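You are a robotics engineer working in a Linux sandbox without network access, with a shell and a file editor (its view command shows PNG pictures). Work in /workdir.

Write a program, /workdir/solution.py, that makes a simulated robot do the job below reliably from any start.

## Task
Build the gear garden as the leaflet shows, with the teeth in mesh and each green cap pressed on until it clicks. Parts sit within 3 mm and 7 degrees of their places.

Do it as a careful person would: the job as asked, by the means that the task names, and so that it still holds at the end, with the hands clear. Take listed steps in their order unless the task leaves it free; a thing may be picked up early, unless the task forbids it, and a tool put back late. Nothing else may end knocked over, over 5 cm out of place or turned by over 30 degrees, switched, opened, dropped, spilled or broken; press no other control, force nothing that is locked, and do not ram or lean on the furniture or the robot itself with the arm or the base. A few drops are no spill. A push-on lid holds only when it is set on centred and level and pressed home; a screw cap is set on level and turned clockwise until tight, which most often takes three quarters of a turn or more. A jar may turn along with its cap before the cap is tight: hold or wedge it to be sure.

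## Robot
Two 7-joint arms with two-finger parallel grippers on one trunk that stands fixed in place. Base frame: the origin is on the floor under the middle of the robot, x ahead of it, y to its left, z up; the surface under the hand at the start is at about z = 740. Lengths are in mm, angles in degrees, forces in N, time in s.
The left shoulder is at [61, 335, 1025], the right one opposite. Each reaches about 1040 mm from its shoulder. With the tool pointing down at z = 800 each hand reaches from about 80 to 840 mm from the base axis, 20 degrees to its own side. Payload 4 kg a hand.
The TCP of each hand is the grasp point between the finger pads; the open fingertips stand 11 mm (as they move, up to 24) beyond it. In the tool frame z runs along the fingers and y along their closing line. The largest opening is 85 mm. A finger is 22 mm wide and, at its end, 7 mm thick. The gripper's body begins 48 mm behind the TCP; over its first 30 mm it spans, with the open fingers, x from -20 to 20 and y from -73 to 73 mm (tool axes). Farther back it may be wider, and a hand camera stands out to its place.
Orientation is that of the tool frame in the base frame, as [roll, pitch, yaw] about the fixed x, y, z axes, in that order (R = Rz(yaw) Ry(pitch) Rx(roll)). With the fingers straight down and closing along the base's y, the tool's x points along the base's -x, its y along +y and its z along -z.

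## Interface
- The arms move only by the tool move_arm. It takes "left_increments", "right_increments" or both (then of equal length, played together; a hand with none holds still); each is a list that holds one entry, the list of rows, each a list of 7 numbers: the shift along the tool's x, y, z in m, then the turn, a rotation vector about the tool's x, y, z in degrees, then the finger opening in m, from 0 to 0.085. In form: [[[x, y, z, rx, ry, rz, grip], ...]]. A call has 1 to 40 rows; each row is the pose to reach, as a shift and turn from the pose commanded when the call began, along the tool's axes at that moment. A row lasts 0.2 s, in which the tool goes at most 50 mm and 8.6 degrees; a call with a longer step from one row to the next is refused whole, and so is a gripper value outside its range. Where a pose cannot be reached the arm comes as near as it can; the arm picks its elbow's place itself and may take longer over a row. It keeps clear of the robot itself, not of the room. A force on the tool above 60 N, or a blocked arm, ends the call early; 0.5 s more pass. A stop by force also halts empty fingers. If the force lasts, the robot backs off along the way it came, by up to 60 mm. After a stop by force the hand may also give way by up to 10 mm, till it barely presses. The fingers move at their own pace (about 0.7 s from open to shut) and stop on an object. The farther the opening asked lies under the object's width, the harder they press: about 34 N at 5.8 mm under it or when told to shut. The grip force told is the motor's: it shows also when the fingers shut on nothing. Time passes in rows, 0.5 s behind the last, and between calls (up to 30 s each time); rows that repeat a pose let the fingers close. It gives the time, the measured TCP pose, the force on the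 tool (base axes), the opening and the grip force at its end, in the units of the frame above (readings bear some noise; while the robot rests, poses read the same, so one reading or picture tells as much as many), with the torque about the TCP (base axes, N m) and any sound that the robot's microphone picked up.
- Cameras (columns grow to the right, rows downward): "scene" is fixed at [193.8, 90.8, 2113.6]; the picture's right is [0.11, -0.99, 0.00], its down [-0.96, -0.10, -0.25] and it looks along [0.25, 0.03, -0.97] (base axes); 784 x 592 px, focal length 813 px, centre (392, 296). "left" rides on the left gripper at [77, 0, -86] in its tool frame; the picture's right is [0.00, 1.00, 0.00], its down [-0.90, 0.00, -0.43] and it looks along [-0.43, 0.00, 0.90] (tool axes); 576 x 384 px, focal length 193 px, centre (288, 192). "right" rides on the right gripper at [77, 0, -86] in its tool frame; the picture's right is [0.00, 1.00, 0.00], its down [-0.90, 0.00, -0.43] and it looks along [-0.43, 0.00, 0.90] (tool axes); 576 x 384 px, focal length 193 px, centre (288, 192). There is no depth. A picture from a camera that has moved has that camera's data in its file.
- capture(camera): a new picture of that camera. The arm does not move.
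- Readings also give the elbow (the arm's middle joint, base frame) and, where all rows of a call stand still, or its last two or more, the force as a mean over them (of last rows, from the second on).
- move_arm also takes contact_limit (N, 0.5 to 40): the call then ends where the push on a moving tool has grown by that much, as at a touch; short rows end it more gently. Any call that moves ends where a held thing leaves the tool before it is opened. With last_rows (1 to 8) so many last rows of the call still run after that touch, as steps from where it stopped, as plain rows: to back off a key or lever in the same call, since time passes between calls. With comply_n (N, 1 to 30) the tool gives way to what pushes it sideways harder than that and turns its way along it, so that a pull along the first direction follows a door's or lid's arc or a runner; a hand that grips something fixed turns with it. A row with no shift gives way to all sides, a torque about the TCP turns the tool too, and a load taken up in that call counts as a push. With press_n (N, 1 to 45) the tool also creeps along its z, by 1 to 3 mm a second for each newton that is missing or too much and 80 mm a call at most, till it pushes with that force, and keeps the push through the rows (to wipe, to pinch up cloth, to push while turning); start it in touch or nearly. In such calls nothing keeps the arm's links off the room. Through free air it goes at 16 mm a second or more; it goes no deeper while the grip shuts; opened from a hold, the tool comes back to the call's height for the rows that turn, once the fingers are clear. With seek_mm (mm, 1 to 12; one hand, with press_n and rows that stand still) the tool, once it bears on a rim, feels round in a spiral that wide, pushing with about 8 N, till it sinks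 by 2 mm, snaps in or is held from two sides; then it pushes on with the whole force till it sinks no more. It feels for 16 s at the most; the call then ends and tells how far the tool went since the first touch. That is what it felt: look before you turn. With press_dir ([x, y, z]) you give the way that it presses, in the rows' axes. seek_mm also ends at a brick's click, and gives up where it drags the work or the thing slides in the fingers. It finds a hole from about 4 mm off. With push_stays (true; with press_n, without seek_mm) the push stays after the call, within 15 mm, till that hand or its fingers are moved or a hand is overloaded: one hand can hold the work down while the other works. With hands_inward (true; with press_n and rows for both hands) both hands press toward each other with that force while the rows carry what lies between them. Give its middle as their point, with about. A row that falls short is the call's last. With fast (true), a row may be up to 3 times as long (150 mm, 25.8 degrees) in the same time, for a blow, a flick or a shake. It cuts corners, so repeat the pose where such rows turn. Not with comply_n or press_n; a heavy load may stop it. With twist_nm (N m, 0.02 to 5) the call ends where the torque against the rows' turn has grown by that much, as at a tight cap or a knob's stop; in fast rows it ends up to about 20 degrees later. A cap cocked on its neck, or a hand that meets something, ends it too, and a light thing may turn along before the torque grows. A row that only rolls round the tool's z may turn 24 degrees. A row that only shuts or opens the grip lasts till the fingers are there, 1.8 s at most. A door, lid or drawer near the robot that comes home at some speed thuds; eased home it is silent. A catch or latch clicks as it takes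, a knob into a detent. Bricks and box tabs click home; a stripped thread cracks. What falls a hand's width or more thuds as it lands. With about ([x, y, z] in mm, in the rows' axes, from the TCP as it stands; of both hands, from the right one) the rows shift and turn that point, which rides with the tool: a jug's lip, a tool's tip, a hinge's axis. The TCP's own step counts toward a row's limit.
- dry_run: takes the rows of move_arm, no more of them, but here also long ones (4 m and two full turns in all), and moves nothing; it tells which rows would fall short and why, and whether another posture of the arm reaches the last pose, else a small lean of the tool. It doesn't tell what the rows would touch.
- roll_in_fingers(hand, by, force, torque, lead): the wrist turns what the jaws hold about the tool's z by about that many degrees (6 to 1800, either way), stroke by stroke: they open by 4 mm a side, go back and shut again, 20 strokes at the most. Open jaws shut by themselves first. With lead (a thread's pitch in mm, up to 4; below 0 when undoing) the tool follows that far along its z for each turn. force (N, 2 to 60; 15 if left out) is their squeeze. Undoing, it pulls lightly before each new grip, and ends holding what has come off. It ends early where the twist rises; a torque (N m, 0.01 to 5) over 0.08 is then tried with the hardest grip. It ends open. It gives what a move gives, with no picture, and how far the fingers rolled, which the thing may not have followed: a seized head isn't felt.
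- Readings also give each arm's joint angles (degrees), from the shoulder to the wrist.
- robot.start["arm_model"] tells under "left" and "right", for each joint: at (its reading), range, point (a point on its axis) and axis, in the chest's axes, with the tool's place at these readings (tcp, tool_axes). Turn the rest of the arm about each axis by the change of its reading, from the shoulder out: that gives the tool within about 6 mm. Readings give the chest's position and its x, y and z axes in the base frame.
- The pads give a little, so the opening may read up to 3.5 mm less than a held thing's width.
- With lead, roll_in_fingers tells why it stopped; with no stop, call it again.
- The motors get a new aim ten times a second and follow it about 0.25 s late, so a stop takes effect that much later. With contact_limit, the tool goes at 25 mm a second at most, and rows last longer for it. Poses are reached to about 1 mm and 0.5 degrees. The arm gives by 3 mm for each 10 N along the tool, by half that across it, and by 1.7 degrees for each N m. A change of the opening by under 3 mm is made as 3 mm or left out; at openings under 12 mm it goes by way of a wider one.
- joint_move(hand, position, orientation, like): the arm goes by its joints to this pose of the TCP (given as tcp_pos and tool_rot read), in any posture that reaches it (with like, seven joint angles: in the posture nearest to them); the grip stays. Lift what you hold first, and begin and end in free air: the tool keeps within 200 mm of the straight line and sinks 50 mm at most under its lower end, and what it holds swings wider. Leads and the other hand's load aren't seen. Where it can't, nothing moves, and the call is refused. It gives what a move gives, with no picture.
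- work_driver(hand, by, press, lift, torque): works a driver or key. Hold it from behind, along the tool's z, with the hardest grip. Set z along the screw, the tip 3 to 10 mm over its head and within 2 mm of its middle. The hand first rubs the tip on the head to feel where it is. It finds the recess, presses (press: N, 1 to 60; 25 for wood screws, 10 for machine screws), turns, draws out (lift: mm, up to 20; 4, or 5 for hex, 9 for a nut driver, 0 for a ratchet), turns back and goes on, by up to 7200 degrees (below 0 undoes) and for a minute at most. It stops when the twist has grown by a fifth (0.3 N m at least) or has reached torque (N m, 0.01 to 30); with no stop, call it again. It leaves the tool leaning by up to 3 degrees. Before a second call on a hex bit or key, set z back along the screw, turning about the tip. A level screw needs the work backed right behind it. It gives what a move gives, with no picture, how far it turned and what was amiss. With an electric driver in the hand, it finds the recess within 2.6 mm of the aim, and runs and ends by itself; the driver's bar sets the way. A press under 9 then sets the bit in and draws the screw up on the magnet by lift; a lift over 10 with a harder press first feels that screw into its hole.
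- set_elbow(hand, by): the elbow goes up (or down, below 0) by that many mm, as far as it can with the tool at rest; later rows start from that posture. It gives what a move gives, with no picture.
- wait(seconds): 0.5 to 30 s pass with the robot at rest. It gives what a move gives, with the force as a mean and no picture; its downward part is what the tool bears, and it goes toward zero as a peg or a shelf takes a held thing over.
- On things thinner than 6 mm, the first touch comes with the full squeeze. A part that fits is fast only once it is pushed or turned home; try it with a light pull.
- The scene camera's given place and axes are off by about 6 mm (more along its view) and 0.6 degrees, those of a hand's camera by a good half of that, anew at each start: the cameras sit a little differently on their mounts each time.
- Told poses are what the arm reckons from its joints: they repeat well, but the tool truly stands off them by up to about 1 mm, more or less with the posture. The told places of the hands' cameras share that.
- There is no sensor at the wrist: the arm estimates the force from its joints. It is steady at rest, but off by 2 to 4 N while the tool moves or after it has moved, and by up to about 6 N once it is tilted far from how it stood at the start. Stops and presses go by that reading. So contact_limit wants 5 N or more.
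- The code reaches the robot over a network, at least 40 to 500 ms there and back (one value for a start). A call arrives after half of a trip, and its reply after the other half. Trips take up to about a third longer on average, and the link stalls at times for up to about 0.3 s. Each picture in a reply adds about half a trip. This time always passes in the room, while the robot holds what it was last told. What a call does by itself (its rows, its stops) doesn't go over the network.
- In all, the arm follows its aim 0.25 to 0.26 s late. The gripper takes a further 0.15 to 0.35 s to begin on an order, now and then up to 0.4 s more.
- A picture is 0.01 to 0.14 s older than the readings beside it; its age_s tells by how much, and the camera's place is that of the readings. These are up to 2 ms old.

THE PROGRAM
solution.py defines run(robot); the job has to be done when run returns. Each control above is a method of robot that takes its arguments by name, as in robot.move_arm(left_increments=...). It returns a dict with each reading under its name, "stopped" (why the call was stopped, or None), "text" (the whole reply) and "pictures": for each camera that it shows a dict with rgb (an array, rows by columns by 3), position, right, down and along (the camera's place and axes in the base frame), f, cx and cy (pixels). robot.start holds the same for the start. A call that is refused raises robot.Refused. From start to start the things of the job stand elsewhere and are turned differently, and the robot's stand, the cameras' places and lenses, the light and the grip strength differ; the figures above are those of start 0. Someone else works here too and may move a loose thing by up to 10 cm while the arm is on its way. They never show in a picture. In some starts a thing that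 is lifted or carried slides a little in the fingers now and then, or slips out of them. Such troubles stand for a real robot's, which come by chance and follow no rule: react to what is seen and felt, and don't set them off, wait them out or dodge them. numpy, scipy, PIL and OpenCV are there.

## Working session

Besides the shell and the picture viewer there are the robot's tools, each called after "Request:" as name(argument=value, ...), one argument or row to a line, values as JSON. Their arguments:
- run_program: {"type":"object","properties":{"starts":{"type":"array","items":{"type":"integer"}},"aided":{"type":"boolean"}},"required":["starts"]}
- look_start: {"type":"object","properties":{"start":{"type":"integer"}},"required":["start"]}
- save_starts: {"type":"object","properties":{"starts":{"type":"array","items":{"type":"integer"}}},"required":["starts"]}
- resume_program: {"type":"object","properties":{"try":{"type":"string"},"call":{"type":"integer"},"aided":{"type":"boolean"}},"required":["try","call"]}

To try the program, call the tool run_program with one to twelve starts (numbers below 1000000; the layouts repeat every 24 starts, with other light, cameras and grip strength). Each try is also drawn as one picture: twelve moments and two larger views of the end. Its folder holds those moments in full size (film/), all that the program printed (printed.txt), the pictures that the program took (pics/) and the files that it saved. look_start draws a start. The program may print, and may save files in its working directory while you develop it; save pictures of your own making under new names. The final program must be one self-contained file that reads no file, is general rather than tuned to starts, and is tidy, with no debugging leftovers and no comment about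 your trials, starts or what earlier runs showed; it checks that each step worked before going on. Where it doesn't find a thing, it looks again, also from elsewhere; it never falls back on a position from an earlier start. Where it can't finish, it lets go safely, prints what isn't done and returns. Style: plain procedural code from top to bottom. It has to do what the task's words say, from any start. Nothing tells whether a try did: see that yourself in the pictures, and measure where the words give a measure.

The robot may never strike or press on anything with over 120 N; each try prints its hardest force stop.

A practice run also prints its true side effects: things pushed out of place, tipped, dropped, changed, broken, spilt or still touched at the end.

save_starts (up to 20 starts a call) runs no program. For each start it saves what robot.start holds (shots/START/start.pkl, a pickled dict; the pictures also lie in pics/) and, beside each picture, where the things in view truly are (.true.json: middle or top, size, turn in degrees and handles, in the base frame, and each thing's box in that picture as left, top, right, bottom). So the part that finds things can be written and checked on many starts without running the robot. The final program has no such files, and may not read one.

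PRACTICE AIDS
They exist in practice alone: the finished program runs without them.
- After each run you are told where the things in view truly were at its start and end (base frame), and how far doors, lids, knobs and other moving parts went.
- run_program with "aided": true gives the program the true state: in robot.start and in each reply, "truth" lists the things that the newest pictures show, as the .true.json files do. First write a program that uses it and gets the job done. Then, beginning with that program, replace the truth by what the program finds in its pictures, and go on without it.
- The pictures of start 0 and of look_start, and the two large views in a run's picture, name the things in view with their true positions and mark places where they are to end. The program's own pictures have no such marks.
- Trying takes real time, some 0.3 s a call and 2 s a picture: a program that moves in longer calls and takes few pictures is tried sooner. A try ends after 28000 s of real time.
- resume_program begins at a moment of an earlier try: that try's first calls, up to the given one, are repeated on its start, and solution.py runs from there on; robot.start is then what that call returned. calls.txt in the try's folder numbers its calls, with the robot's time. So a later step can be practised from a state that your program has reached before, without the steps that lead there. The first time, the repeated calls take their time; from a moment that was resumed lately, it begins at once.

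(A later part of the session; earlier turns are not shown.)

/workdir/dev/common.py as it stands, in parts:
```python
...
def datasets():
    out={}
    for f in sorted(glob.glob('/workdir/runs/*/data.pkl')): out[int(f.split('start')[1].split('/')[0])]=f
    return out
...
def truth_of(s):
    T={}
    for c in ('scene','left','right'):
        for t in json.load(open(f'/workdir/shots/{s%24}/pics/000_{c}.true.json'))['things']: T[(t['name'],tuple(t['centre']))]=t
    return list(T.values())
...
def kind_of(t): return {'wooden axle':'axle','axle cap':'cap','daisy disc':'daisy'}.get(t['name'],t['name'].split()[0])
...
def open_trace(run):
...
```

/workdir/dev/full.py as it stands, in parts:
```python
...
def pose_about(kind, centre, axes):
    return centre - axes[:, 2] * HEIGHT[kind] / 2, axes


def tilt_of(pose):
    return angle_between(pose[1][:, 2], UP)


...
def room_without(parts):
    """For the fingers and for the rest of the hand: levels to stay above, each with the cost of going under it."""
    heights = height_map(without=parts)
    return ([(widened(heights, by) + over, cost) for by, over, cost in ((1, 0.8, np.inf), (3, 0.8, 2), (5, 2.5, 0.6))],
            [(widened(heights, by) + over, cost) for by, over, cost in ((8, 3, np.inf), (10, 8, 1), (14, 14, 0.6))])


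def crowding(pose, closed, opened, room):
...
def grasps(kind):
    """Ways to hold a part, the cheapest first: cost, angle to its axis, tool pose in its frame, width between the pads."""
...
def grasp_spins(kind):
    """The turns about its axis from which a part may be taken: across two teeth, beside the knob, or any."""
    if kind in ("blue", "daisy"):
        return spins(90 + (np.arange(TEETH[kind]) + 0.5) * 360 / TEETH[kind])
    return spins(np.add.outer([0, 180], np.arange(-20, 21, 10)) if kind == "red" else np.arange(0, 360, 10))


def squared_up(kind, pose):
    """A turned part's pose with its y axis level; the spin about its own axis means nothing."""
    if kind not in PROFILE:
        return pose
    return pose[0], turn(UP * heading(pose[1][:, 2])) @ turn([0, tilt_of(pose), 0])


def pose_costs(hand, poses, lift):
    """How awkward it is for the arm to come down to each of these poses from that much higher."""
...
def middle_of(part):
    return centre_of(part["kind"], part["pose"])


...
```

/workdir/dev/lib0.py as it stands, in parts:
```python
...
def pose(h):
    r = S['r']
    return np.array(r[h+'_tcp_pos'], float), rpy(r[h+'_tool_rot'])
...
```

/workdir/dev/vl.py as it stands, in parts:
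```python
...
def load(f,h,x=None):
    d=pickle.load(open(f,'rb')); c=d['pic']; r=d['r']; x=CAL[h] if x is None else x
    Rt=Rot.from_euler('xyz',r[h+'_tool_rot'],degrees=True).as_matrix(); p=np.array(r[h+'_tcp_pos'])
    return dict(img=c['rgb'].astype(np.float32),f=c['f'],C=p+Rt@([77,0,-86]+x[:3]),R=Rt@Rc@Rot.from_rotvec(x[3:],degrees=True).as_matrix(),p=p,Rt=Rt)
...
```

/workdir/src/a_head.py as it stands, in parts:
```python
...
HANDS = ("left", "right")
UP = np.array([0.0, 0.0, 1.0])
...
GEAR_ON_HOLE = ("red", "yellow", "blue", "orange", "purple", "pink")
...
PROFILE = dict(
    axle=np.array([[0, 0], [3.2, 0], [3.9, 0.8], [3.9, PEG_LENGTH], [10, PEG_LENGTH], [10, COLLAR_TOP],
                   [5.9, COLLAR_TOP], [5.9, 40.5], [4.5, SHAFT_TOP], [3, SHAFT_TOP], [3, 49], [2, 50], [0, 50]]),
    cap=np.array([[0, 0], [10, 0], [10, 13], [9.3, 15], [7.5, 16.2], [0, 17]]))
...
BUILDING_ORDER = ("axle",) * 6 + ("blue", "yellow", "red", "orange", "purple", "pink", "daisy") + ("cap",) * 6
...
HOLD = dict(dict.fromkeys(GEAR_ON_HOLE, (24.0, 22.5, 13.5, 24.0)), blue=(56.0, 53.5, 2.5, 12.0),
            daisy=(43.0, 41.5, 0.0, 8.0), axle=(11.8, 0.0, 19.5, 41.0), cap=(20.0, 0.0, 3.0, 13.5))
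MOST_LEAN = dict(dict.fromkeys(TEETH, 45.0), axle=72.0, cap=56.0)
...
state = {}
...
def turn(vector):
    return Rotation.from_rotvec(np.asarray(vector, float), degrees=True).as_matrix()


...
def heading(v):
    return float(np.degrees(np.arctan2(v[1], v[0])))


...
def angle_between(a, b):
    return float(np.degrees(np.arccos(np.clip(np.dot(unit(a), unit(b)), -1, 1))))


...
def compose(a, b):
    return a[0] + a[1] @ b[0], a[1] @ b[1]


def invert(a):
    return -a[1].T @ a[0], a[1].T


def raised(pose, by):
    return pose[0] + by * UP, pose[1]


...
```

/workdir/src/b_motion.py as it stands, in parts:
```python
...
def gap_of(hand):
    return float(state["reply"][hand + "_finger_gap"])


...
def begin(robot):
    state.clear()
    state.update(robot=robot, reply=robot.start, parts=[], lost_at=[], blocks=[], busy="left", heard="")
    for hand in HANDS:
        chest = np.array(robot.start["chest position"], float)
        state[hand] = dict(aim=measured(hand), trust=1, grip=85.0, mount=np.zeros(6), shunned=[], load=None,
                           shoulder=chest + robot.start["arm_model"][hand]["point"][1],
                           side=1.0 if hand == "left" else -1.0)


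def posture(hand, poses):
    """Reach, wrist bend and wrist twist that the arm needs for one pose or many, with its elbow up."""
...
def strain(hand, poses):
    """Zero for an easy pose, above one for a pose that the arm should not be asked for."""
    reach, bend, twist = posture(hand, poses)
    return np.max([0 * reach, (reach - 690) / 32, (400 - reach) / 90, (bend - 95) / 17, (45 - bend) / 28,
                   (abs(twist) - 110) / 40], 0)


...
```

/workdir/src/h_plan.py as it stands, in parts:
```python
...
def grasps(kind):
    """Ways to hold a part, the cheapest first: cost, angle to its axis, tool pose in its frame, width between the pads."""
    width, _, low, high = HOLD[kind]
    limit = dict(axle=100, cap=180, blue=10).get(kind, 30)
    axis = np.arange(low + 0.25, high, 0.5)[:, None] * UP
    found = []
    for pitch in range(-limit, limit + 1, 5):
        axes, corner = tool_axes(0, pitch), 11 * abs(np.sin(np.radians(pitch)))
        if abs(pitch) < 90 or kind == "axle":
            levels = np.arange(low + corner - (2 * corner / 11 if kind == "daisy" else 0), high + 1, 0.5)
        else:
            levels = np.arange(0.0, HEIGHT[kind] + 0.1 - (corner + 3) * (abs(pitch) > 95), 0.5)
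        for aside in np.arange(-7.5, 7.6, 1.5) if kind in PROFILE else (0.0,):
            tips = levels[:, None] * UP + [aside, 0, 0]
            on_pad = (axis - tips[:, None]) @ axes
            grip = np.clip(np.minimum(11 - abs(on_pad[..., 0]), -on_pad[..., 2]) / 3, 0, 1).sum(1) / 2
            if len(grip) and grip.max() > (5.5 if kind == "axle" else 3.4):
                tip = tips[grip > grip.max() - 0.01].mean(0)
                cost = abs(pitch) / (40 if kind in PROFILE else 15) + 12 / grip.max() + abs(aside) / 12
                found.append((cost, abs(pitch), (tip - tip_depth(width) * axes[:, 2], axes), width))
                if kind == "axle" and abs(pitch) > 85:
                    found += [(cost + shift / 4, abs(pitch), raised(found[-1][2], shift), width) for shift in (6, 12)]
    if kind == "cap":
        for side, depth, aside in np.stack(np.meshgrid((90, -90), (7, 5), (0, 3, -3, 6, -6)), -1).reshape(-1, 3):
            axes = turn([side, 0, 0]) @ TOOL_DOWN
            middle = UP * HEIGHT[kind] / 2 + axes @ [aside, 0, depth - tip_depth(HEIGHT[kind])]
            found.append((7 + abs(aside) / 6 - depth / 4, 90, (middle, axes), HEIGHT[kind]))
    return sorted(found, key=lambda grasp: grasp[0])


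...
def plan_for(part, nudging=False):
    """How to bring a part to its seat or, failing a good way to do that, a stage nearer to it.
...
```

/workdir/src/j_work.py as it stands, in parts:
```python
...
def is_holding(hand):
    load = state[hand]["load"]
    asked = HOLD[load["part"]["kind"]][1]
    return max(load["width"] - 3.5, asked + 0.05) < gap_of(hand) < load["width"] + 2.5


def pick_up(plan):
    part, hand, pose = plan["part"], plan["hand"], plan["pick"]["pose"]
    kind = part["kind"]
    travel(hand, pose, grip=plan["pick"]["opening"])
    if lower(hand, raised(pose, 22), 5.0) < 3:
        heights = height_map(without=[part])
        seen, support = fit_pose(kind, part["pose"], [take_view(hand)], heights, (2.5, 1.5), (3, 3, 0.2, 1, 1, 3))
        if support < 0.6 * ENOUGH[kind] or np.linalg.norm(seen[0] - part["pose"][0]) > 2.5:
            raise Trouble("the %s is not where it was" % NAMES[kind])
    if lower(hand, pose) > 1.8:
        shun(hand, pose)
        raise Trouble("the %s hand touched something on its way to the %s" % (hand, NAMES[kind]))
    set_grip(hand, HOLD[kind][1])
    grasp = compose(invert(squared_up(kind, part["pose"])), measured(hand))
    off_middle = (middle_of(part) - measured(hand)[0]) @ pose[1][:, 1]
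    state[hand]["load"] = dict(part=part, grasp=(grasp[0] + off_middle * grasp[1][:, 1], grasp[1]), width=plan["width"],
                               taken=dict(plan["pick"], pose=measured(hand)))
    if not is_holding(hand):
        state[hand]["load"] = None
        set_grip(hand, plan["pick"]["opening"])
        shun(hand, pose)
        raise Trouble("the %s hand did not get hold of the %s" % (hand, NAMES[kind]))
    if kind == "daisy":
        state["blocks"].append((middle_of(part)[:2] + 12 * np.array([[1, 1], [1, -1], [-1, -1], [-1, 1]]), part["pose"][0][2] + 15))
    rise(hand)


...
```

```bash
cd /workdir && cat src/f_fit.py src/g_find.py dev/common.py dev/t19.py dev/t20.py; ls runs
```

```text
# ---------------------------------------------------------------- fitting a shape to pictures

def paint_image(view, kind):
    """The picture as an image in which this kind of part stands out; for turned parts it keeps three channels."""
    if kind not in view:
        paint = np.array(PAINT[kind], float)
        tint = unit(paint - paint.mean())
        if kind in PROFILE:
            weights = (np.eye(3) + (2.5 if kind == "cap" else 1.0) * np.outer(tint, tint)) / 1.5
        else:
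            weights = np.array([0.5, 0, 0.5]) if kind == "daisy" else 1.5 * tint
        view[kind] = smooth(view) @ weights.astype(np.float32)
    return view[kind]


def edge_offsets(view, kind, pose, search, heights):
    """For each visible outline point: where it is, the way across, how far off the picture's edge lies, how clear."""
    points, across = outline(kind, pose, view["at"])
    grain = np.linalg.norm(pose[0] - view["at"]) / view["f"]
    shown = in_sight(view, points + 1.2 * grain * across)
    if heights is not None:
        shown &= in_the_open(points + 0.8 * across, view["at"], heights)
    points, across = points[shown], across[shown]
    if len(points) < 8:
        return None
    steps = np.arange(-search - 1.0, search + 1.01, 0.25)
    along = np.cross(across, unit(view["at"] - points))
    lines = points[:, None] + across[:, None] * (grain * steps)[:, None]
    image = paint_image(view, kind)
    left, right = (sample(image, project(view, lines + side * grain * along[:, None])) for side in (-0.6, 0.6))
    profile = (left + right) / 2
    slope, skew = profile[:, :-6] - profile[:, 6:], 1.25 * (left - right)[:, 3:-3]
    if kind in PROFILE:
        slope, skew = np.linalg.norm(slope, axis=-1), np.linalg.norm(skew, axis=-1)
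    light = sample(smooth(view), project(view, points)).max(-1, keepdims=True) + 30
    contrast = np.maximum(slope - 1.2 * abs(skew), 0) / light
    clearness = contrast / (contrast + 0.04)
    is_peak = (slope[:, 1:-1] >= slope[:, :-2]) & (slope[:, 1:-1] > slope[:, 2:])
    merit = is_peak * (clearness * contrast ** 0.25)[:, 1:-1] * np.exp(-(steps[4:-4] / search) ** 2)
    rows, best = np.arange(len(points)), merit.argmax(1) + 1
    before, at, after = (slope[rows, best + i] for i in (-1, 0, 1))
    offset = steps[best + 3] + 0.125 * np.clip((after - before) / np.maximum(2 * at - before - after, 1e-6), -1, 1)
    return points, across, offset * grain, clearness[rows, best] * (merit.max(1) > 0), grain


def fit_pose(kind, pose, views, heights, searches=(3.0, 2.0, 1.5, 1.25), leeway=(8, 8, 8, 15, 15, 15), frame=None):
    """Moves a part's outline onto the edges in the pictures. Gives the pose and how well the pictures bear it out.

    The leeway tells how far it may shift along and turn about the frame's axes."""
    frame = np.eye(3) if frame is None else frame
    stiffness = np.diag(1 / np.square(leeway))
    moved, support = np.zeros(6), 0.0
    for search in searches:
        found = [edge_offsets(view, kind, pose, search, heights) for view in views]
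        found = [edges for edges in found if edges is not None]
        if not found:
            return pose, 0.0
        points, across, offset, clearness = (np.concatenate([edges[i] for edges in found]) for i in range(4))
        grain = np.concatenate([np.full(len(edges[0]), edges[4]) for edges in found])
        centre = centre_of(kind, pose)
        slopes = np.c_[across @ frame, np.radians(np.cross(points - centre, across) @ frame)]
        step = np.zeros(6)
        for width in (0.7, 0.45, 0.3):
            error = (offset - slopes @ step) / grain
            weight = clearness / (1 + (error / (width * search)) ** 2) ** 2 / grain ** 2
            step = np.linalg.solve(slopes.T * weight @ slopes + stiffness, slopes.T * weight @ offset - stiffness @ moved)
        moved += step
        pose = pose_about(kind, centre + frame @ step[:3], turn(frame @ step[3:]) @ pose[1])
        support = float(np.mean(clearness * np.exp(-((offset - slopes @ step) / grain / 0.9) ** 2)))
    return pose, support


# ---------------------------------------------------------------- finding things

def tint_of(colours):
    logs = np.log(np.asarray(colours, np.float32) + 8)
    return logs[..., :2] - logs[..., 1:]


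def painted(view, kind):
    """Which pixels are nearer to this paint than to any other; the daisy and the mat differ in brightness only."""
    if "paints" not in view:
        tint = tint_of(cv2.GaussianBlur(smooth(view), (0, 0), 0.8))
        names = [name for name in PAINT if name != "daisy"]
        view["paints"] = names, np.argmin([np.square(tint - tint_of(PAINT[name])).sum(-1) for name in names], 0).astype(np.uint8)
    names, nearest = view["paints"]
    if kind not in ("daisy", "mat"):
        return nearest == names.index(kind)
    bright = smooth(view).min(-1)
    if kind == "mat":
        return (nearest == names.index("mat")) & (bright < 150)
    darkest = cv2.erode(cv2.blur(bright, (9, 9)), np.ones((51, 51)))
    return (nearest == names.index("mat")) & (bright > np.minimum(2.2 * darkest + 20, 160))


def share_seen_as(views, kind, points):
    """For each point, the share of the nearby views that show this paint there; -1 where none shows the point."""
    votes, count = np.zeros(points.shape[:-1]), np.zeros(points.shape[:-1])
    for view in views:
        near = np.linalg.norm((points - view["at"])[..., :2], axis=-1) < view["at"][2] - state["table"] + 10
        weight = in_sight(view, points[near])
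        votes[near] += weight * sample(painted(view, kind).astype(np.float32), project(view, points[near]))
        count[near] += weight
    return np.where(count > 0, votes / np.maximum(count, 1), -1)


def patches(mask, points, closing, opening):
    """The corners of a rectangle round each patch of the mask that is wider than the opening (in cells)."""
    mask = cv2.morphologyEx(mask.astype(np.uint8), cv2.MORPH_CLOSE, np.ones((closing, closing)))
    labels, count = ndimage.label(cv2.morphologyEx(mask, cv2.MORPH_OPEN, np.ones((opening, opening))))
    cells = sorted((points[labels == label][:, :2].astype(np.float32) for label in range(1, count + 1)), key=len)
    return [cv2.boxPoints(cv2.minAreaRect(patch)).astype(float) for patch in cells[::-1]]


def find_blocks(views):
    """Finds the big things that the hands have to keep off: the mat, the board, the rack and the leaflet."""
    table, board = state["table"], state["board"]
    corners = np.array([[1, 1, 0], [1, -1, 0], [-1, -1, 0], [-1, 1, 0]]) * [*BOARD_SIZE, 0] / 2
    blocks = [((board[0] + corners @ board[1].T)[:, :2], board[0][2])]
    points = grid_points(board[0][:2] - [350, 600], board[0][:2] + [420, 600], table + MAT_HEIGHT, 2.0)
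    beside_board = np.any(np.abs((points - board[0]) @ board[1])[..., :2] > np.array(BOARD_SIZE) / 2 + 6, -1)
    dark = share_seen_as(views, "mat", points)
    mats = patches(ndimage.binary_fill_holes(dark > 0.5) | ~beside_board, points, 27, 41)[:1]
    blocks += [(corners, table + MAT_HEIGHT) for corners in mats]
    on_mat = np.zeros(points.shape[:2], np.uint8)
    for corners in mats:
        cv2.fillConvexPoly(on_mat, np.rint((corners - points[0, 0, :2])[:, ::-1] / 2).astype(np.int32), 1)
    wood = share_seen_as(views, "axle", points + RACK_HEIGHT * UP)
    racks = patches((wood > 0.9) & beside_board & (cv2.erode(on_mat, np.ones((5, 5))) > 0), points, 1, 7)
    blocks += [(corners, table + MAT_HEIGHT + RACK_HEIGHT) for corners in racks
               if np.linalg.norm(corners - np.roll(corners, 1, 0), axis=1).min() > 50]
    paper = (share_seen_as(views, "daisy", points) > 0.55) & (points[..., 0] > board[0][0] + BOARD_SIZE[0] / 2 + 20)
    for corners in patches(paper & (share_seen_as(views, "axle", points) < 0.5), points, 3, 3):
        if np.linalg.norm(corners - np.roll(corners, 1, 0), axis=1).max() > 200:
            behind = cv2.convexHull(np.concatenate([corners, corners + [200, 0]]).astype(np.float32))
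            blocks.append((behind[:, 0].astype(float), table + LEAFLET_HEIGHT))
    for side in (-1, 1):
        unseen = np.array([[-600, 0], [600, 0], [600, 600], [-600, 600]]) + [0, WORK_AREA_HALF_WIDTH]
        blocks.append((board[0][:2] + unseen * [1, side], table + 60))
    state["blocks"] = blocks


def slopes_of(view, kind):
    """The direction of the sharp edge at each pixel, as long as the edge is clear (up to one)."""
    if ("slopes", kind) not in view:
        image = paint_image(view, kind)
        image = cv2.GaussianBlur(image, (0, 0), 0.7) - (kind in PROFILE) * cv2.GaussianBlur(image, (0, 0), 3.5)
        slopes = np.stack([cv2.Sobel(image, -1, 1, 0), cv2.Sobel(image, -1, 0, 1)], -1) / 8
        if kind in PROFILE:
            strongest = np.square(slopes).sum(-1).argmax(-1)
            slopes = 1.6 * np.take_along_axis(slopes, strongest[..., None, None], 2)[:, :, 0]
        slopes /= smooth(view).max(-1, keepdims=True) + 30
        view["slopes", kind] = slopes / (np.linalg.norm(slopes, axis=-1, keepdims=True) + 0.025)
    return view["slopes", kind]


def hint_image(view, kind):
    """How much each pixel's surroundings look like a part of this kind: its paint or, for wood, its corners."""
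    grain = (view["at"][2] - state["table"]) / view["f"]
    size = 4.2 if kind in PROFILE else 11.0
    hint = cv2.GaussianBlur(painted(view, kind).astype(np.float32), (0, 0), size / grain)
    if kind in ("axle", "daisy"):
        x, y = np.moveaxis(slopes_of(view, kind), -1, 0) * (hint > 0.25)
        xx, xy, yy = (cv2.GaussianBlur(v, (0, 0), 1.6 * size / grain) for v in (x * x, x * y, y * y))
        hint = 4.5 * ((xx + yy) / 2 - np.hypot((xx - yy) / 2, xy))
    return hint


def seeds(views, kind, low, high):
    """Places where the pictures agree on a hint of such a part, the likeliest first."""
    points = grid_points(low, high, 0, 3.0) + UP * (state["table"] + np.array([10.0, 22.0, 38.0]))[:, None, None, None]
    total, count = np.zeros(points.shape[:-1]), np.zeros(points.shape[:-1])
    for view in views:
        near = np.linalg.norm((points - view["at"])[..., :2], axis=-1) < view["at"][2] - state["table"]
        weight = in_sight(view, points[near]) / np.linalg.norm(points[near] - view["at"], axis=-1) ** 2
        total[near] += weight * np.log(sample(hint_image(view, kind), project(view, points[near])) + 0.03)
        count[near] += weight
    hint = np.where(count > 0, np.exp(total / np.maximum(count, 1e-12)), 0).max(0)
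    peaks = (hint > 0.3) & (hint == ndimage.maximum_filter(hint, 7))
    return points[1][peaks][np.argsort(-hint[peaks])]


@cache
def resting_ways(kind):
    """Axes that a loose part may have, each with the height of its middle over the point that it rests on."""
    if kind in PROFILE:
        tilts, step = ((65, 82, 100, 117), 8) if kind == "axle" else ((90,), 15)
        ways = [np.eye(3)] + [turn([180, 0, 0])] * (kind == "cap")
        ways += [turn(UP * yaw) @ turn([0, tilt, 0]) for tilt in tilts for yaw in range(0, 360, step)]
    else:
        leans = [np.zeros(3)] + [tilt * level(yaw) for tilt in (15, 30) for yaw in range(0, 360, 45)]
        ways = [turn(lean) @ turn(UP * 360 * phase / 5 / TEETH[kind]) for lean in leans for phase in range(5)]
    return [(axes, -np.min((surface(kind) - UP * HEIGHT[kind] / 2) @ axes[2])) for axes in ways]


def likely_poses(kind, place, views, ground, taken):
    """Tries all ways of resting at all spots near the place, and gives the best few poses."""
    spots = grid_points(place[:2] - 18, place[:2] + 18.1, 0, 1.6 if kind in PROFILE else 2.0).reshape(-1, 3)
    levels = np.unique(ground[map_cells(grid_points(place[:2] - 36, place[:2] + 37, 0, 4.0))])
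    trials, centres_at = [], {}
    for axes, rest in resting_ways(kind):
        lifts = [0.0] if axes[2, 2] < 0.99 or kind == "cap" else [0.0, -PEG_LENGTH] if kind == "axle" else [0.0, 6.0, 12.0]
        heights = tuple(round(z + rest + lift) for z in levels for lift in lifts if -1 < z + lift - state["table"] < 60)
        if heights not in centres_at:
            centres = (spots + UP * np.array(heights)[:, None, None]).reshape(-1, 3)
            for view in views if kind in PROFILE else ():
                paint = cv2.dilate(painted(view, kind).astype(np.uint8), np.ones((3, 3) if kind == "axle" else (11, 11)))
                centres = centres[(sample(paint, project(view, centres)) > 0) | ~in_sight(view, centres)] if len(centres) else centres
            for other in taken:
                centres = centres[np.linalg.norm(centres - other, axis=1) > 11]
            centres_at[heights] = centres, [np.rint(project(view, centres)).astype(np.int32) for view in views]
        centres, centre_pixels = centres_at[heights]
        if len(centres) == 0:
            continue
        middle = centres.mean(0)
        total, count = np.zeros(len(centres)), 0
        for view, shifts in zip(views, centre_pixels):
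            points, across = (values[::2] for values in outline(kind, pose_about(kind, middle, axes), view["at"]))
            shown = in_sight(view, points)
            pixels = project(view, points[shown])
            normals = unit(project(view, points[shown] + across[shown]) - pixels) @ [-1, 1j]
            slopes = slopes_of(view, kind).view(np.complex64)
            stride = [1, slopes.shape[1]]
            cells = (shifts @ stride)[:, None] + np.rint(pixels - project(view, middle)).astype(int) @ stride
            match = (slopes.take(cells, mode="clip") * normals.astype(np.complex64)).real
            total += np.square(match if kind in PROFILE else np.maximum(match, 0)).sum(1)
            count += len(pixels)
        trials.append((total.max() / (count + 10), pose_about(kind, centres[total.argmax()], axes)))
    chosen = []
    for _, pose in sorted(trials, key=lambda trial: -trial[0]):
        if len(chosen) < 6 and all(angle_between(pose[1][:, 2], other[1][:, 2]) > 20 or
                                   np.linalg.norm(pose[0] - other[0]) > 8 for other in chosen):
            chosen.append(pose)
    return chosen


def best_views(views, place, count=4):
    """The nearest views of a place, if possible all from one hand."""
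    ring = place + circle(20, 0, 16)
    ranked = sorted(((np.linalg.norm(view["at"] - place) * (3 - 2 * in_sight(view, ring).mean()), i)
                     for i, view in enumerate(views) if in_sight(view, ring).mean() > 0.5))
    ranked = sorted((far + 70 * (views[i]["hand"] != views[ranked[0][1]]["hand"]), i) for far, i in ranked)
    return [views[i] for _, i in ranked[:count]]


def knob_forward(pose, views):
    """The red gear's pose, turned by whole teeth so that the knob stands on its x axis."""
    turns = [pose[1] @ turn(UP * 360 * i / TEETH["red"]) for i in range(TEETH["red"])]
    knobs = np.array([pose[0] + np.array([[KNOB_AT, 0, z] for z in np.arange(GEAR_BODY + 4, KNOB_TOP, 3.0)]) @ axes.T
                      for axes in turns])
    votes = sum((sample(painted(view, "axle").astype(np.float32), project(view, knobs)) - 0.5) * in_sight(view, knobs)
                for view in views)
    return pose[0], turns[votes.sum(1).argmax()]


def paint_share(kind, pose, views, heights):
    """How much of what should be the part's paint has that colour in the pictures."""
    points = np.array([[0.0, 0.0, z] for z in np.arange(4.0, HEIGHT[kind] - 2, 3.0)])
    if kind not in PROFILE:
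        points = rim_corners(kind)[:-1:3] * [0.62, 0.62, 1]
    points = pose[0] + points @ pose[1].T
    votes = [sample(painted(view, kind).astype(np.float32), project(view, points))[
        in_sight(view, points) & in_the_open(points, view["at"], heights)] for view in views]
    votes = np.concatenate(votes)
    return float(votes.mean()) if len(votes) else 0.0


def refine(kind, pose, views, heights):
    """Fits a pose freely, then stands it exactly on end or lays it level if that is how it seems to rest."""
    pose, support = fit_pose(kind, pose, views, heights)
    for tilt in dict(axle=(0,), cap=(0, 90, 180)).get(kind, (0,)):
        if abs(tilt_of(pose) - tilt) < dict(axle=5, cap=14).get(kind, 3):
            axis = turn(UP * heading(pose[1][:, 2])) @ turn([0, tilt, 0]) @ UP
            axes = turn(swing(pose[1][:, 2], axis)) @ pose[1]
            pose, support = fit_pose(kind, pose_about(kind, centre_of(kind, pose), axes), views, heights,
                                     (1.5, 1.25), (3, 3, 3, 1e-3, 1e-3, 10))
    return knob_forward(pose, views) if kind == "red" else pose, support


def part_near(kind, place, views, ground, heights, taken):
    """The best fit of such a part near a place, with its support."""
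    views = best_views(views, place)
    fits = [refine(kind, pose, views, heights) for pose in likely_poses(kind, place, views[:3], ground, taken)] if views else []
    best = (0.0, None)
    for pose, support in fits:
        points = pose[0] + surface(kind)[::7] @ pose[1].T
        sunk = np.mean(points[:, 2] < heights[map_cells(points)] - 4)
        if sunk < 0.3 and all(np.linalg.norm(centre_of(kind, pose) - other) > 9 for other in taken):
            best = max(best, (support * min(1.0, 0.4 + paint_share(kind, pose, views, heights)), pose), key=lambda fit: fit[0])
    return best


import sys,pickle,types,glob,json,time,os
_src=''.join(open(f).read() for f in sorted(glob.glob('/workdir/src/*.py')))
open('/workdir/dev/full.py','w').write(_src)
from full import *
np.set_printoptions(precision=2,suppress=True,linewidth=220)
def datasets():
    out={}
    for f in sorted(glob.glob('/workdir/runs/*/data.pkl')): out[int(f.split('start')[1].split('/')[0])]=f
    return out
def open_data(f):
    d=pickle.load(open(f,'rb')); begin(types.SimpleNamespace(start=d['start']))
    for k in ('over','cal','survey'): d[k]=[make_view(v['hand'],v['pic'],v['tool'],v['gap']) for v in d[k]]
    return d
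def truth_of(s):
    T={}
    for c in ('scene','left','right'):
        for t in json.load(open(f'/workdir/shots/{s%24}/pics/000_{c}.true.json'))['things']: T[(t['name'],tuple(t['centre']))]=t
    return list(T.values())
def save(ims,cols,f='/workdir/dev/m.png'):
    ims=[np.clip(i,0,255).astype(np.uint8) for i in ims]
    H=max(i.shape[0] for i in ims);W=max(i.shape[1] for i in ims)
    ims=[cv2.copyMakeBorder(i if i.ndim==3 else np.dstack([i]*3),0,H-i.shape[0],0,W-i.shape[1],0) for i in ims]
    while len(ims)%cols: ims.append(ims[0]*0)
    cv2.imwrite(f,np.vstack([np.hstack(ims[i:i+cols]) for i in range(0,len(ims),cols)])[...,::-1])

def prepared(s):
    f=datasets()[s]; d=open_data(f); c=f.replace('data.pkl','cal.pkl')
    if os.path.exists(c):
        for h,(m,b) in pickle.load(open(c,'rb')).items(): state[h].update(mount=m,board=b)
    else:
        b=find_board(d['over'][0],771.)
        for h in HANDS: calibrate(h,[v for v in d['cal']+d['survey'] if v['hand']==h],b)
        pickle.dump({h:(state[h]['mount'],state[h]['board']) for h in HANDS},open(c,'wb'))
    for k in ('over','cal','survey'):
        for v in d[k]: place_camera(v,state[v['hand']]['mount'])
    state['board']=state['left']['board']; state['table']=state['board'][0][2]-31
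    return d


def kind_of(t): return {'wooden axle':'axle','axle cap':'cap','daisy disc':'daisy'}.get(t['name'],t['name'].split()[0])
def truth_pose(t):
    k=kind_of(t); R=turn(UP*t['yaw'])
    c=np.array(t['centre'],float)
    if k=='red': c[2]-=9
    return pose_about(k,c,R)
def crop(v,p,half=22,k=6,pose=None,kind=None,heights=None):
    d=unit(p-v['at']); u=unit(np.cross(d,UP+[.01,0,0])); w=np.cross(d,u); a=(np.arange(int(2*half*k))+.5)/k-half
    px=project(v,p+a[None,:,None]*u+a[:,None,None]*w).astype(np.float32)
    im=cv2.remap(v['rgb'],px[...,0],px[...,1],cv2.INTER_CUBIC)
    if pose is not None:
        e=edge_offsets(v,kind,pose,1.25,heights)
        if e is not None:
            for q,c in zip(e[0],e[3]):
                r=q-v['at']; q=v['at']+r*np.dot(p-v['at'],d)/np.dot(r,d)-p
                cv2.circle(im,(int((q@u+half)*k),int((q@w+half)*k)),1,(0,255,255) if c>.4 else (255,0,255),-1)
    return im

def open_trace(run):
    f=glob.glob('/workdir/runs/%s*/trace.pkl'%run)[0]; d=pickle.load(open(f,'rb')); begin(types.SimpleNamespace(start=d['start']))
    for h in HANDS: state[h].update(d['arms'][h])
    state['board']=state['left']['board']; state['table']=state['board'][0][2]-31; state['blocks']=d['blocks']
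    V=[None]
    for r in d['views']:
        v=make_view(r['hand'],dict(r['pic'],rgb=cv2.imdecode(r['pic']['rgb'],1)),r['tool'],r['gap']); v.update({k:r[k] for k in ('by','truth','load','parts','time')}); V.append(v)
    return V
from common import *
import sys
def world(s,d=[]):
    if not d: d.append(pickle.load(open(datasets()[10],'rb'))['start'])
    begin(types.SimpleNamespace(start=d[0])); T=truth_of(s)
    dy=[t for t in T if kind_of(t)=='daisy'][0]['centre'][1]+95
    B=(np.array([595,165+dy,771.]),np.eye(3)); state.update(board=B,table=740.)
    for h in HANDS: state[h]['board']=B
    def r(x0,x1,y0,y1,z): return (np.array([[x0,y0+dy],[x1,y0+dy],[x1,y1+dy],[x0,y1+dy]],float),z)
    state['blocks']=[r(515,675,25,305,771),r(469,891,-195,525,749),r(505,589,-163,-33,770),r(831,1099,-49,377,1000),r(100,1099,-650,-315,800),r(100,1099,645,800,800)]
    for t in T:
        k=kind_of(t); c=np.array(t['centre'],float); R=turn(UP*t['yaw'])
        if k=='red': c[2]-=9
        if t['tilt']>5:
            if k in PROFILE: R=turn(UP*(t['yaw']+HEAD))@turn([0,t['tilt'],0])
            else: R=turn([0,-t['tilt'],0] if c[0]<500 else [-t['tilt'],0,0])@R
        state['parts'].append(dict(kind=k,pose=pose_about(k,c,R),hole=None))
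HEAD=float(sys.argv[1]) if len(sys.argv)>1 else 0
def show(p):
    R=p['pick'][1]; Q=p['place'][1]
    f=lambda R:'%d%s'%(angle_between(R[:,2],-UP),'^' if R[2,0]>.05 else 'v' if R[2,0]<-.05 else '')
    return '%s%.1f:%s>%s%s'%(p['hand'][0],p['cost'],f(R),f(Q),'' if p['goal']['holes'] else '(spot)')
if __name__=='__main__':
  for s in (map(int,sys.argv[2:]) if len(sys.argv)>2 else range(24)):
    world(s); out=[]; t0=time.time()
    for kind in BUILDING_ORDER:
        loose=sorted([p for p in state['parts'] if p['kind']==kind and p['hole'] is None],key=lambda p:-tilt_of(p['pose']))
        if not loose: continue
        part=loose[0]; txt=kind[:3]+('[t%d]'%tilt_of(part['pose']) if tilt_of(part['pose'])>5 else '')
        for stage in range(4):
            p=plan_for(part)
            if not p: txt+=' NONE'; state['parts'].remove(part) if False else state['parts'].__setitem__(slice(None),[q for q in state['parts'] if q is not part]); break
            txt+=' '+show(p); state['busy']=p['hand']
            part['pose']=compose(p['place'],compose(invert(p['pick']),part['pose']))
            if p['goal']['holes']:
                part['hole']=int(np.argmin(np.linalg.norm(hole_places(state['board'])[:,:2]-part['pose'][0][:2],axis=1))); txt+='@%d'%part['hole']; break
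        if 't' in txt[3:5] or 'spot' in txt or 'NONE' in txt or p['cost']>5 or len(sys.argv)>2: out.append(txt)
    print(s,'%.0fs'%(time.time()-t0),' | '.join(out),flush=True)
from common import *
V=open_trace(sys.argv[1]); ims=[]
for i,v in enumerate(V):
    if v and v['load'] and v['by']=='check_load':
        k=v['load']['kind']; pose=compose(v['tool'],invert(v['load']['grasp'])); R=v['tool'][1]
        f,s=fit_pose(k,pose,[v],None,(3,2,1.5,1.25),(1.5,.3,1.5,.5,5,5),R)
        f0,s0=fit_pose(k,pose,[v],None,(1.25,),(.01,)*6,R)
        print(i,k,'%.2f -> %.2f'%(s0,s),(centre_of(k,f)-centre_of(k,pose))@R,turn_vector(f[1]@pose[1].T)@R)
        ims.append(crop(v,centre_of(k,pose),32,5,f,k))
save(ims[:20],5)
002_start1
004_start0
005_start0
006_start0
007_start10
007_start9
008_start14
008_start19
008_start2
008_start23
008_start4
008_start9
009_start6
010_start6
011_start11
011_start6
012_start11
012_start6
013_start6
014_start6
015_start6
016_start0
016_start6
017_start6
```

```bash
cd /workdir && cat runs/017_start6/printed.txt | head -40; tail -45 runs/016_start6/log.txt | cut -c1-200; tail -20 runs/016_start0/log.txt | cut -c1-200; ls dev
```

```text
two 46.0>46.4 0.1N | 44.5>44.4 0.0N | 43.0>43.2 0.0N | 41.5>41.1 0.1N | 40.5>40.8 0.7N | 39.5>40.8 2.5N | 38.0>40.8 16.4N | 36.0>40.8 16.3N | 33.0>40.5 25.9N
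one 46.0>46.1 0.1N | 44.5>44.9 0.1N | 43.0>44.0 2.3N | 41.5>44.0 17.4N | 40.5>44.0 17.4N | 39.5>44.0 17.9N | 38.0>44.0 21.3N
  642  496    in hand #113 23.1 pink [538.7 123.9 840.5] t0 h-82 err [-1.3 -1.1 -0.5] t0 yaw 0.1 | moved [ 0.1 -0.   0.2] [ 0.  -0.3  0. ]
  642  496    seat 5 offset [-1.1 -0.6 -0. ]
  650  504    lower short 0.3 xy [0.1 0.2] F [ 0.4 -0.6  1.3]
  657  510    refit #115 True 0.65 pink [590.   61.6 786.7] t0 h-84 err [-1.  -0.4 -0.3] t0 yaw -0.1
  657  510    refit #115 True 0.66 red [584.5 268.  786.3] t0 h-99 err [-1.5 -0.  -0.7] t0 yaw 0.5
  657  510    refit #115 True 0.70 yellow [622.6 234.1 786.7] t0 h-66 err [-1.4 -0.9 -0.3] t0 yaw 0.2
  657  510    refit #115 True 0.60 blue [607.1 193.  782.5] t0 h-56 err [-0.9 -0.  -0.5] t0 yaw 0.2
  657  510    refit #115 True 0.74 orange [637.3 156.6 786.6] t0 h25 err [-0.7 -0.4 -0.4] t0 yaw 0.2
  657  510    refit #115 True 0.64 purple [615.7 110.3 786.3] t0 h47 err [-0.3  0.3 -0.7] t0 yaw 0.2
  668  517    refit #117 True 0.75 daisy [762.5 -95.3 764.5] t0 h-0 err [-0.5 -0.3 -0.5] t0 yaw -0.4
  668  517 PLAN daisy right cost 6.6 pick [757.2 -93.  784.3] lean 15^ side -23 open 53.0 | place [607.7 185.8 814.1] lean 15^ side 88 2 
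  681  523 TROUBLE in pick_up the right hand did not get hold of the daisy
  690  529    refit #120 True 0.80 daisy [762.7 -95.2 764.2] t0 h-0 err [-0.3 -0.2 -0.8] t0 yaw -0.2
  690  530 PLAN daisy right cost 6.8 pick [ 760.5 -100.5  784. ] lean 15^ side 67 open 53.0 | place [607.7 185.8 814.1] lean 15^ side 88 2 
  703  536 TROUBLE in pick_up the right hand did not get hold of the daisy
  716  543    refit #123 True 0.87 daisy [762.6 -95.6 764.7] t0 h-0 err [-0.4 -0.6 -0.3] t0 yaw -0.1
  716  544 PLAN daisy right cost 7.1 pick [ 760.4 -100.9  784.5] lean 15v side -113 open 53.0 | place [607.7 185.8 814.1] lean 15v side -92 2 
  731  553 TROUBLE in pick_up the right hand did not get hold of the daisy
  747  563    refit #126 True 0.87 daisy [762.3 -95.2 765.3] t0 h-0 err [-0.7 -0.2  0.3] t0 yaw -0.2
  747  564 PLAN daisy right cost 7.5 pick [757.  -93.  785.1] lean 15v side 157 open 53.0 | place [607.7 185.8 814.1] lean 15v side -92 2 
  761  572 TROUBLE in pick_up the right hand did not get hold of the daisy
  773  579    refit #129 True 0.84 daisy [762.4 -95.6 764.3] t0 h-0 err [-0.6 -0.6 -0.7] t0 yaw -0.1
  773  579 PLAN daisy right cost 10.6 pick [757.1 -93.4 784.1] lean 15^ side -23 open 53.0 | place [607.7 185.8 814.1] lean 15^ side 88 2 
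  787  586 TROUBLE in pick_up the right hand did not get hold of the daisy
  796  593    refit #132 True 0.85 daisy [762.6 -96.2 765.2] t0 h-0 err [-0.4 -1.2  0.2] t0 yaw -0.3
  796  593 PLAN daisy right cost 10.7 pick [ 760.4 -101.5  785. ] lean 15^ side 67 open 53.0 | place [607.7 185.8 814.1] lean 15^ side 88 2 
  809  600 TROUBLE in pick_up the right hand did not get hold of the daisy
  823  608    refit #135 True 0.89 daisy [762.1 -96.5 766. ] t0 h-0 err [-0.9 -1.5  1. ] t0 yaw -0.3
  823  609 PLAN daisy right cost 11.0 pick [ 759.8 -101.8  785.8] lean 15v side -113 open 53.0 | place [607.7 185.8 814.1] lean 15v side -92 2 
  837  616 TROUBLE in pick_up the right hand did not get hold of the daisy
  853  625    refit #138 True 0.84 daisy [762.  -95.6 764.8] t0 h0 err [ 0.  -0.6 -0.2] t0 yaw 0.3
  853  626 PLAN daisy right cost 11.6 pick [756.7 -93.4 784.6] lean 15v side 158 open 53.0 | place [607.7 185.8 814.1] lean 15v side -92 2 
  867  634 TROUBLE in pick_up the right hand did not get hold of the daisy
  879  641    refit #141 True 0.82 daisy [761.6 -95.7 764.5] t0 h0 err [-0.4 -0.7 -0.5] t0 yaw 0.3
  879  642 PLAN daisy right cost 14.5 pick [756.2 -93.5 784.3] lean 15^ side -22 open 53.0 | place [607.7 185.8 814.1] lean 15^ side 88 2 
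  897  652    in hand #143 42.0 daisy [606.9 157.6 834.4] t0 h110 | moved [0. 0. 0.] [0. 0. 0.]
  897  652    seat 2 offset None
  903  655    lower short -0.0 xy [0.3 0.1] F [ 1.8 -0.7  0.1]
  910  660    refit #145 False 0.82 daisy [608.2 191.6 794.6] t0 h110
  910  661 find_parts 2 views, to #145 missing {'daisy': 1}
  910  661 TROUBLE in bring the daisy is not on its seat
  928  676 find_parts 5 views, to #150 missing {'daisy': 1}
  990  720 find_parts 20 views, to #170 missing {'daisy': 1}
 1044  762 find_parts 19 views, to #189 missing {'daisy': 1}
 1054  767 end
  343  305    seat 5 offset [0.1 0.  0. ]
  350  311    lower short 0.3 xy [ 0.  -0.3] F [ 0.1 -0.4  1.9]
  357  315    refit #75 True 0.73 axle [590.2  61.3 783.1] t0 h65 err [0.2 0.3 0.1] t0
  365  321    refit #77 True 0.83 axle [524.6  -5.5 774.9] t0 h114 err [-0.4 -0.5  0.9] t0
  365  321 PLAN axle left cost 1.0 pick [524.6  -5.5 793.9] lean 0v side -6 open 21.8 | place [637.5 156.2 801.9] lean 0v side -80 3 
  374  326    grip 0.0 -> 12.1 33.9
  379  330    in hand #79 12.1 axle [623.3 236.2 852.7] t0 h119 err [ 0.3 -1.8  0.7] t0 | moved [ 0.2 -0.   0.2] [-0.  -0.9 -0. ]
  379  330    seat 3 offset [ 0.2 -0.1  0. ]
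  386  335    lower short 0.5 xy [0.2 0.4] F [-0.2  0.3  0.8]
  393  340    refit #81 True 0.73 axle [637.4 156.2 782.4] t0 h-131 err [-0.6 -0.8 -0.6] t0
  393  340 TROUBLE in checked_plan no blue gear was found that can be taken
  393  340 TROUBLE in checked_plan no blue gear was found that can be taken
  393  340 TROUBLE in checked_plan no blue gear was found that can be taken
  393  341 TROUBLE in checked_plan no blue gear was found that can be taken
  393  341 TROUBLE in checked_plan no blue gear was found that can be taken
  393  341 TROUBLE in checked_plan no blue gear was found that can be taken
  393  341 TROUBLE in checked_plan no blue gear was found that can be taken
  393  341 TROUBLE in checked_plan no blue gear was found that can be taken
  393  342 TROUBLE in checked_plan no blue gear was found that can be taken
  399  344 end
c1.png
c2.png
common.py
crop.py
e1.py
e2.py
e3.py
e4.py
e5.py
e6.py
e7.py
e8.py
full.py
lib0.py
m.png
mont.py
sheet.py
sheet0.png
sheet1.png
sheet2.png
sheet3.png
t1.py
t10.py
t11.py
t12.py
t13.py
t14.py
t15.py
t16.py
t17.py
t18.py
t19.py
t2.py
t20.py
t3.py
t4.py
t5.py
t6.py
t7.py
t8.py
t9.py
trace.py
truth.py
vl.py
```

```bash
cd /workdir && python - <<'E'
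import re
def sub(f,a,b):
    s=open(f).read(); assert s.count(a)==1,(f,a,s.count(a)); open(f,'w').write(s.replace(a,b))
sub('src/a_head.py','daisy=(43.0, 41.5, 0.0, 8.0)','daisy=(40.8, 37.5, 0.0, 8.0)')
sub('src/h_plan.py','''                if kind == "axle" and abs(pitch) > 85:
                    found += [(cost + shift / 4, abs(pitch), raised(found[-1][2], shift), width) for shift in (6, 12)]
''','''                shifts = (6, 12) if kind == "axle" and abs(pitch) > 85 else (2, 4) if kind in GEAR_ON_HOLE else ()
                found += [(cost + 1.5 * i, abs(pitch), raised(found[-1][2], shift), width) for i, shift in enumerate(shifts, 1)]
''')
sub('src/j_work.py','''    asked = HOLD[load["part"]["kind"]][1]
    return max(load["width"] - 3.5, asked + 0.05) < gap_of(hand) < load["width"] + 2.5
''','''    asked = HOLD[load["part"]["kind"]][1]
    squeezing = state["reply"][hand + "_gripper_force"] > 0.7
    return squeezing and max(load["width"] - 3.5, asked + 0.05) < gap_of(hand) < load["width"] + 3.5
''')
sub('src/j_work.py','''    if kind == "daisy":
        state["blocks"].append((middle_of(part)[:2] + 12 * np.array([[1, 1], [1, -1], [-1, -1], [-1, 1]]), part["pose"][0][2] + 15))
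''','''    if kind == "daisy":
        square = np.array([[1, 1], [1, -1], [-1, -1], [-1, 1]])
        state["blocks"] += [(middle_of(part)[:2] + half * square, part["pose"][0][2] + top) for half, top in ((12, -1), (4, 15))]
''')
E
cat > dev/t19.py <<'E'
from common import *
import sys
def world(s,d=[]):
    if not d: d.append(pickle.load(open(datasets()[10],'rb'))['start'])
    begin(types.SimpleNamespace(start=d[0])); T=truth_of(s)
    dy=[t for t in T if kind_of(t)=='daisy'][0]['centre'][1]+95
    B=(np.array([595,165+dy,771.]),np.eye(3)); state.update(board=B,table=740.)
    for h in HANDS: state[h]['board']=B
    def r(x0,x1,y0,y1,z): return (np.array([[x0,y0+dy],[x1,y0+dy],[x1,y1+dy],[x0,y1+dy]],float),z)
    state['blocks']=[r(515,675,25,305,771),r(469,891,-195,525,749),r(505,589,-163,-33,770),r(831,1099,-49,377,1000),r(100,1099,-650,-315,800),r(100,1099,645,800,800)]
    for t in T:
        k=kind_of(t); c=np.array(t['centre'],float); R=turn(UP*t['yaw'])
        if k=='red': c[2]-=9
        if t['tilt']>5:
            if k in PROFILE: R=turn(UP*(t['yaw']+HEAD))@turn([0,t['tilt'],0])
            else: R=turn([0,-t['tilt'],0] if c[0]<500 else [-t['tilt'],0,0])@R
        state['parts'].append(dict(kind=k,pose=pose_about(k,c,R),hole=None))
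HEAD=float(sys.argv[1]) if len(sys.argv)>1 else 0
def show(p):
    R=p['pick']['pose'][1]; Q=p['place']['pose'][1]
    f=lambda R:'%d%s'%(angle_between(R[:,2],-UP),'^' if R[2,0]>.05 else 'v' if R[2,0]<-.05 else '')
    return '%s%.1f:%s>%s%s%s'%(p['hand'][0],p['cost'],f(R),f(Q),'' if p['goal']['holes'] else '(spot)','N'*p['nudging'])
def play(verbose):
    out=[]
    for kind in BUILDING_ORDER:
        loose=sorted([p for p in state['parts'] if p['kind']==kind and p['hole'] is None],key=lambda p:-tilt_of(p['pose']))
        if not loose: continue
        part=loose[0]; txt=kind[:3]+('[t%d]'%tilt_of(part['pose']) if tilt_of(part['pose'])>5 else '')
        for stage in range(4):
            p=plan_for(part) or plan_for(part,True)
            if not p: txt+=' NONE'; state['parts']=[q for q in state['parts'] if q is not part]; break
            txt+=' '+show(p); state['busy']=p['hand']
            part['pose']=compose(p['place']['pose'],invert(p['grasp']))
            if p['goal']['holes']:
                part['hole']=p['goal']['holes'][p['place']['target']]; txt+='@%d'%part['hole']; break
        if 't' in txt[3:5] or 'spot' in txt or 'NONE' in txt or p['cost']>7 or verbose: out.append(txt)
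    return ' | '.join(out)
if __name__=='__main__':
  for s in (map(int,sys.argv[2:]) if len(sys.argv)>2 else range(24)):
    world(s); t0=time.time(); r=play(0)
    print(s,'%.0fs'%(time.time()-t0),r,flush=True)
E
cat > dev/t21.py <<'E'
from t19 import *
V=open_trace('016_start0'); state['parts']=V[-1]['parts']
for p in state['parts']:
    if p['hole'] is None: print(p['kind'],middle_of(p),'t%.0f h%.0f'%(tilt_of(p['pose']),heading(p['pose'][1][:,2])))
print(play(1))
E
cd dev && python t21.py
```

```text
red [631.18 474.38 760.8 ] t0 h-66
yellow [638.07 363.33 760.65] t0 h-14
blue [464.8  419.49 755.94] t19 h180
orange [366.9  158.94 753.59] t0 h132
purple [762.87 396.9  760.84] t0 h168
pink [772.69 231.16 761.09] t0 h132
daisy [763.1  -94.66 765.94] t0 h-129
cap [749.67  53.12 758.61] t0 h-154
cap [ 707.22 -183.83  757.83] t0 h96
cap [690.23 -58.35 757.33] t0 h-117
cap [757.05   8.94 758.85] t0 h155
cap [712.99  37.01 758.6 ] t0 h-178
cap [451.15 -14.15 748.27] t90 h176
axle [637.89 156.5  783.71] t0 h-60
axl l1.6:0>0@3 | blu[t18] NONE | yel l2.0:0>0@1 | red l2.2:0>0@0 | ora l3.3:4v>4v@3 | pur l3.3:5v>4v@4 | pin l5.0:10v>9v@5 | dai r7.0:15^>14^@2 | cap[t89] NONE | cap r4.2:19^>19^@3 | cap r2.0:0>0@5 | cap r2.7:4^>4^@4 | cap r4.1:19^>19^@2 | cap l3.3:4^>4^@1
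```

```bash
cd /workdir/dev && cat > t22.py <<'E'
from t19 import *
V=open_trace('016_start0'); state['parts']=V[-1]['parts']
print([(b[0].round().tolist(),round(b[1])) for b in state['blocks'][:3]], state['left']['shoulder'])
for kind in ('blue','cap'):
  p=max([p for p in state['parts'] if p['kind']==kind],key=lambda p:tilt_of(p['pose']))
  room=room_without([p]); pose=squared_up(kind,p['pose'])
  for hand in HANDS:
    res=[]
    for cost,pitch,grasp,width in grasps(kind):
        turns=grasp_spins(kind); poses=compose((np.repeat([pose[0]],len(turns),0),pose[1]@turns),grasp)
        c=pose_costs(hand,poses,80); st=strain(hand,poses); po=np.array(posture(hand,poses))
        for i in range(len(turns)):
            lean=angle_between(poses[1][i][:,2],-UP); roll=np.degrees(np.arcsin(abs(poses[1][i][2,1])))
            if lean<60 and roll<10: res.append((round(st[i],2),round(cost,1),pitch,round(lean),round(roll),po[:,i].round().tolist(),round(c[i],1),crowding((poses[0][i],poses[1][i]),width,width+10,room),width))
    res.sort(); print(kind,hand,len(res),sum(r[6]<99 for r in res),sum(r[7]<99 for r in res),sum(r[6]+r[7]<99 for r in res))
    for r in res[:4]+[r for r in res if r[7]<99][:4]: print('  ',[float(x) if not isinstance(x,list) else x for x in r])
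E
python t22.py
```

```text
[([[675.0, 304.0], [675.0, 24.0], [515.0, 24.0], [515.0, 304.0]], 771), ([[466.0, 524.0], [469.0, -195.0], [958.0, -194.0], [955.0, 526.0]], 749), ([[507.0, -162.0], [591.0, -162.0], [591.0, -34.0], [507.0, -34.0]], 770)] [  60.8  335.3 1024.7]
blue left 60 0 60 0
   [1.04, 4.1, 10.0, 10.0, 5.0, [370.0, 16.0, 19.0], inf, 0.0, 56.0]
   [1.04, 5.6, 10.0, 10.0, 5.0, [369.0, 16.0, 19.0], inf, 0.0, 56.0]
   [1.05, 2.6, 10.0, 10.0, 5.0, [370.0, 16.0, 19.0], inf, 0.6, 56.0]
   [1.17, 5.6, 10.0, 10.0, 6.0, [360.0, 12.0, -157.0], inf, 0.0, 56.0]
   [1.04, 4.1, 10.0, 10.0, 5.0, [370.0, 16.0, 19.0], inf, 0.0, 56.0]
   [1.04, 5.6, 10.0, 10.0, 5.0, [369.0, 16.0, 19.0], inf, 0.0, 56.0]
   [1.05, 2.6, 10.0, 10.0, 5.0, [370.0, 16.0, 19.0], inf, 0.6, 56.0]
   [1.17, 5.6, 10.0, 10.0, 6.0, [360.0, 12.0, -157.0], inf, 0.0, 56.0]
blue right 60 0 60 0
   [2.82, 4.1, 10.0, 29.0, 5.0, [780.0, 77.0, -122.0], inf, 0.0, 56.0]
   [2.82, 4.1, 10.0, 29.0, 5.0, [780.0, 77.0, 58.0], inf, 0.0, 56.0]
   [2.82, 5.6, 10.0, 29.0, 5.0, [780.0, 77.0, -122.0], inf, 0.0, 56.0]
   [2.82, 5.6, 10.0, 29.0, 5.0, [780.0, 77.0, 58.0], inf, 0.0, 56.0]
   [2.82, 4.1, 10.0, 29.0, 5.0, [780.0, 77.0, -122.0], inf, 0.0, 56.0]
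   [2.82, 4.1, 10.0, 29.0, 5.0, [780.0, 77.0, 58.0], inf, 0.0, 56.0]
   [2.82, 5.6, 10.0, 29.0, 5.0, [780.0, 77.0, -122.0], inf, 0.0, 56.0]
   [2.82, 5.6, 10.0, 29.0, 5.0, [780.0, 77.0, 58.0], inf, 0.0, 56.0]
cap left 622 445 44 44
   [0.0, 3.6, 90.0, 10.0, 10.0, [564.0, 55.0, -48.0], 2.7, 0.6, 20.0]
   [0.0, 3.8, 90.0, 10.0, 10.0, [563.0, 54.0, -49.0], 2.7, inf, 20.0]
   [0.0, 3.8, 95.0, 5.0, 0.0, [547.0, 50.0, -34.0], 0.5, 0.0, 20.0]
   [0.0, 3.8, 95.0, 11.0, 10.0, [582.0, 61.0, -44.0], 2.7, inf, 20.0]
   [0.0, 3.6, 90.0, 10.0, 10.0, [564.0, 55.0, -48.0], 2.7, 0.6, 20.0]
   [0.0, 3.8, 95.0, 5.0, 0.0, [547.0, 50.0, -34.0], 0.5, 0.0, 20.0]
   [0.0, 3.9, 95.0, 5.0, 0.0, [549.0, 50.0, -34.0], 0.5, 0.6, 20.0]
   [0.0, 4.0, 95.0, 5.0, 0.0, [549.0, 50.0, -34.0], 0.5, 0.6, 20.0]
cap right 622 372 44 41
   [0.0, 3.8, 95.0, 5.0, 0.0, [530.0, 47.0, 38.0], 0.5, 0.0, 20.0]
   [0.0, 3.9, 95.0, 5.0, 0.0, [532.0, 47.0, 37.0], 0.5, 0.6, 20.0]
   [0.0, 4.0, 95.0, 5.0, 0.0, [532.0, 47.0, 37.0], 0.5, 0.6, 20.0]
   [0.0, 4.1, 95.0, 5.0, 0.0, [532.0, 47.0, 37.0], 0.5, inf, 20.0]
   [0.0, 3.8, 95.0, 5.0, 0.0, [530.0, 47.0, 38.0], 0.5, 0.0, 20.0]
   [0.0, 3.9, 95.0, 5.0, 0.0, [532.0, 47.0, 37.0], 0.5, 0.6, 20.0]
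   [0.0, 4.0, 95.0, 5.0, 0.0, [532.0, 47.0, 37.0], 0.5, 0.6, 20.0]
   [0.0, 4.4, 95.0, 5.0, 0.0, [529.0, 47.0, 38.0], 0.5, 0.0, 20.0]/workdir/dev/t22.py:13: RuntimeWarning: invalid value encountered in arcsin
  lean=angle_between(poses[1][i][:,2],-UP); roll=np.degrees(np.arcsin(abs(poses[1][i][2,1])))
```

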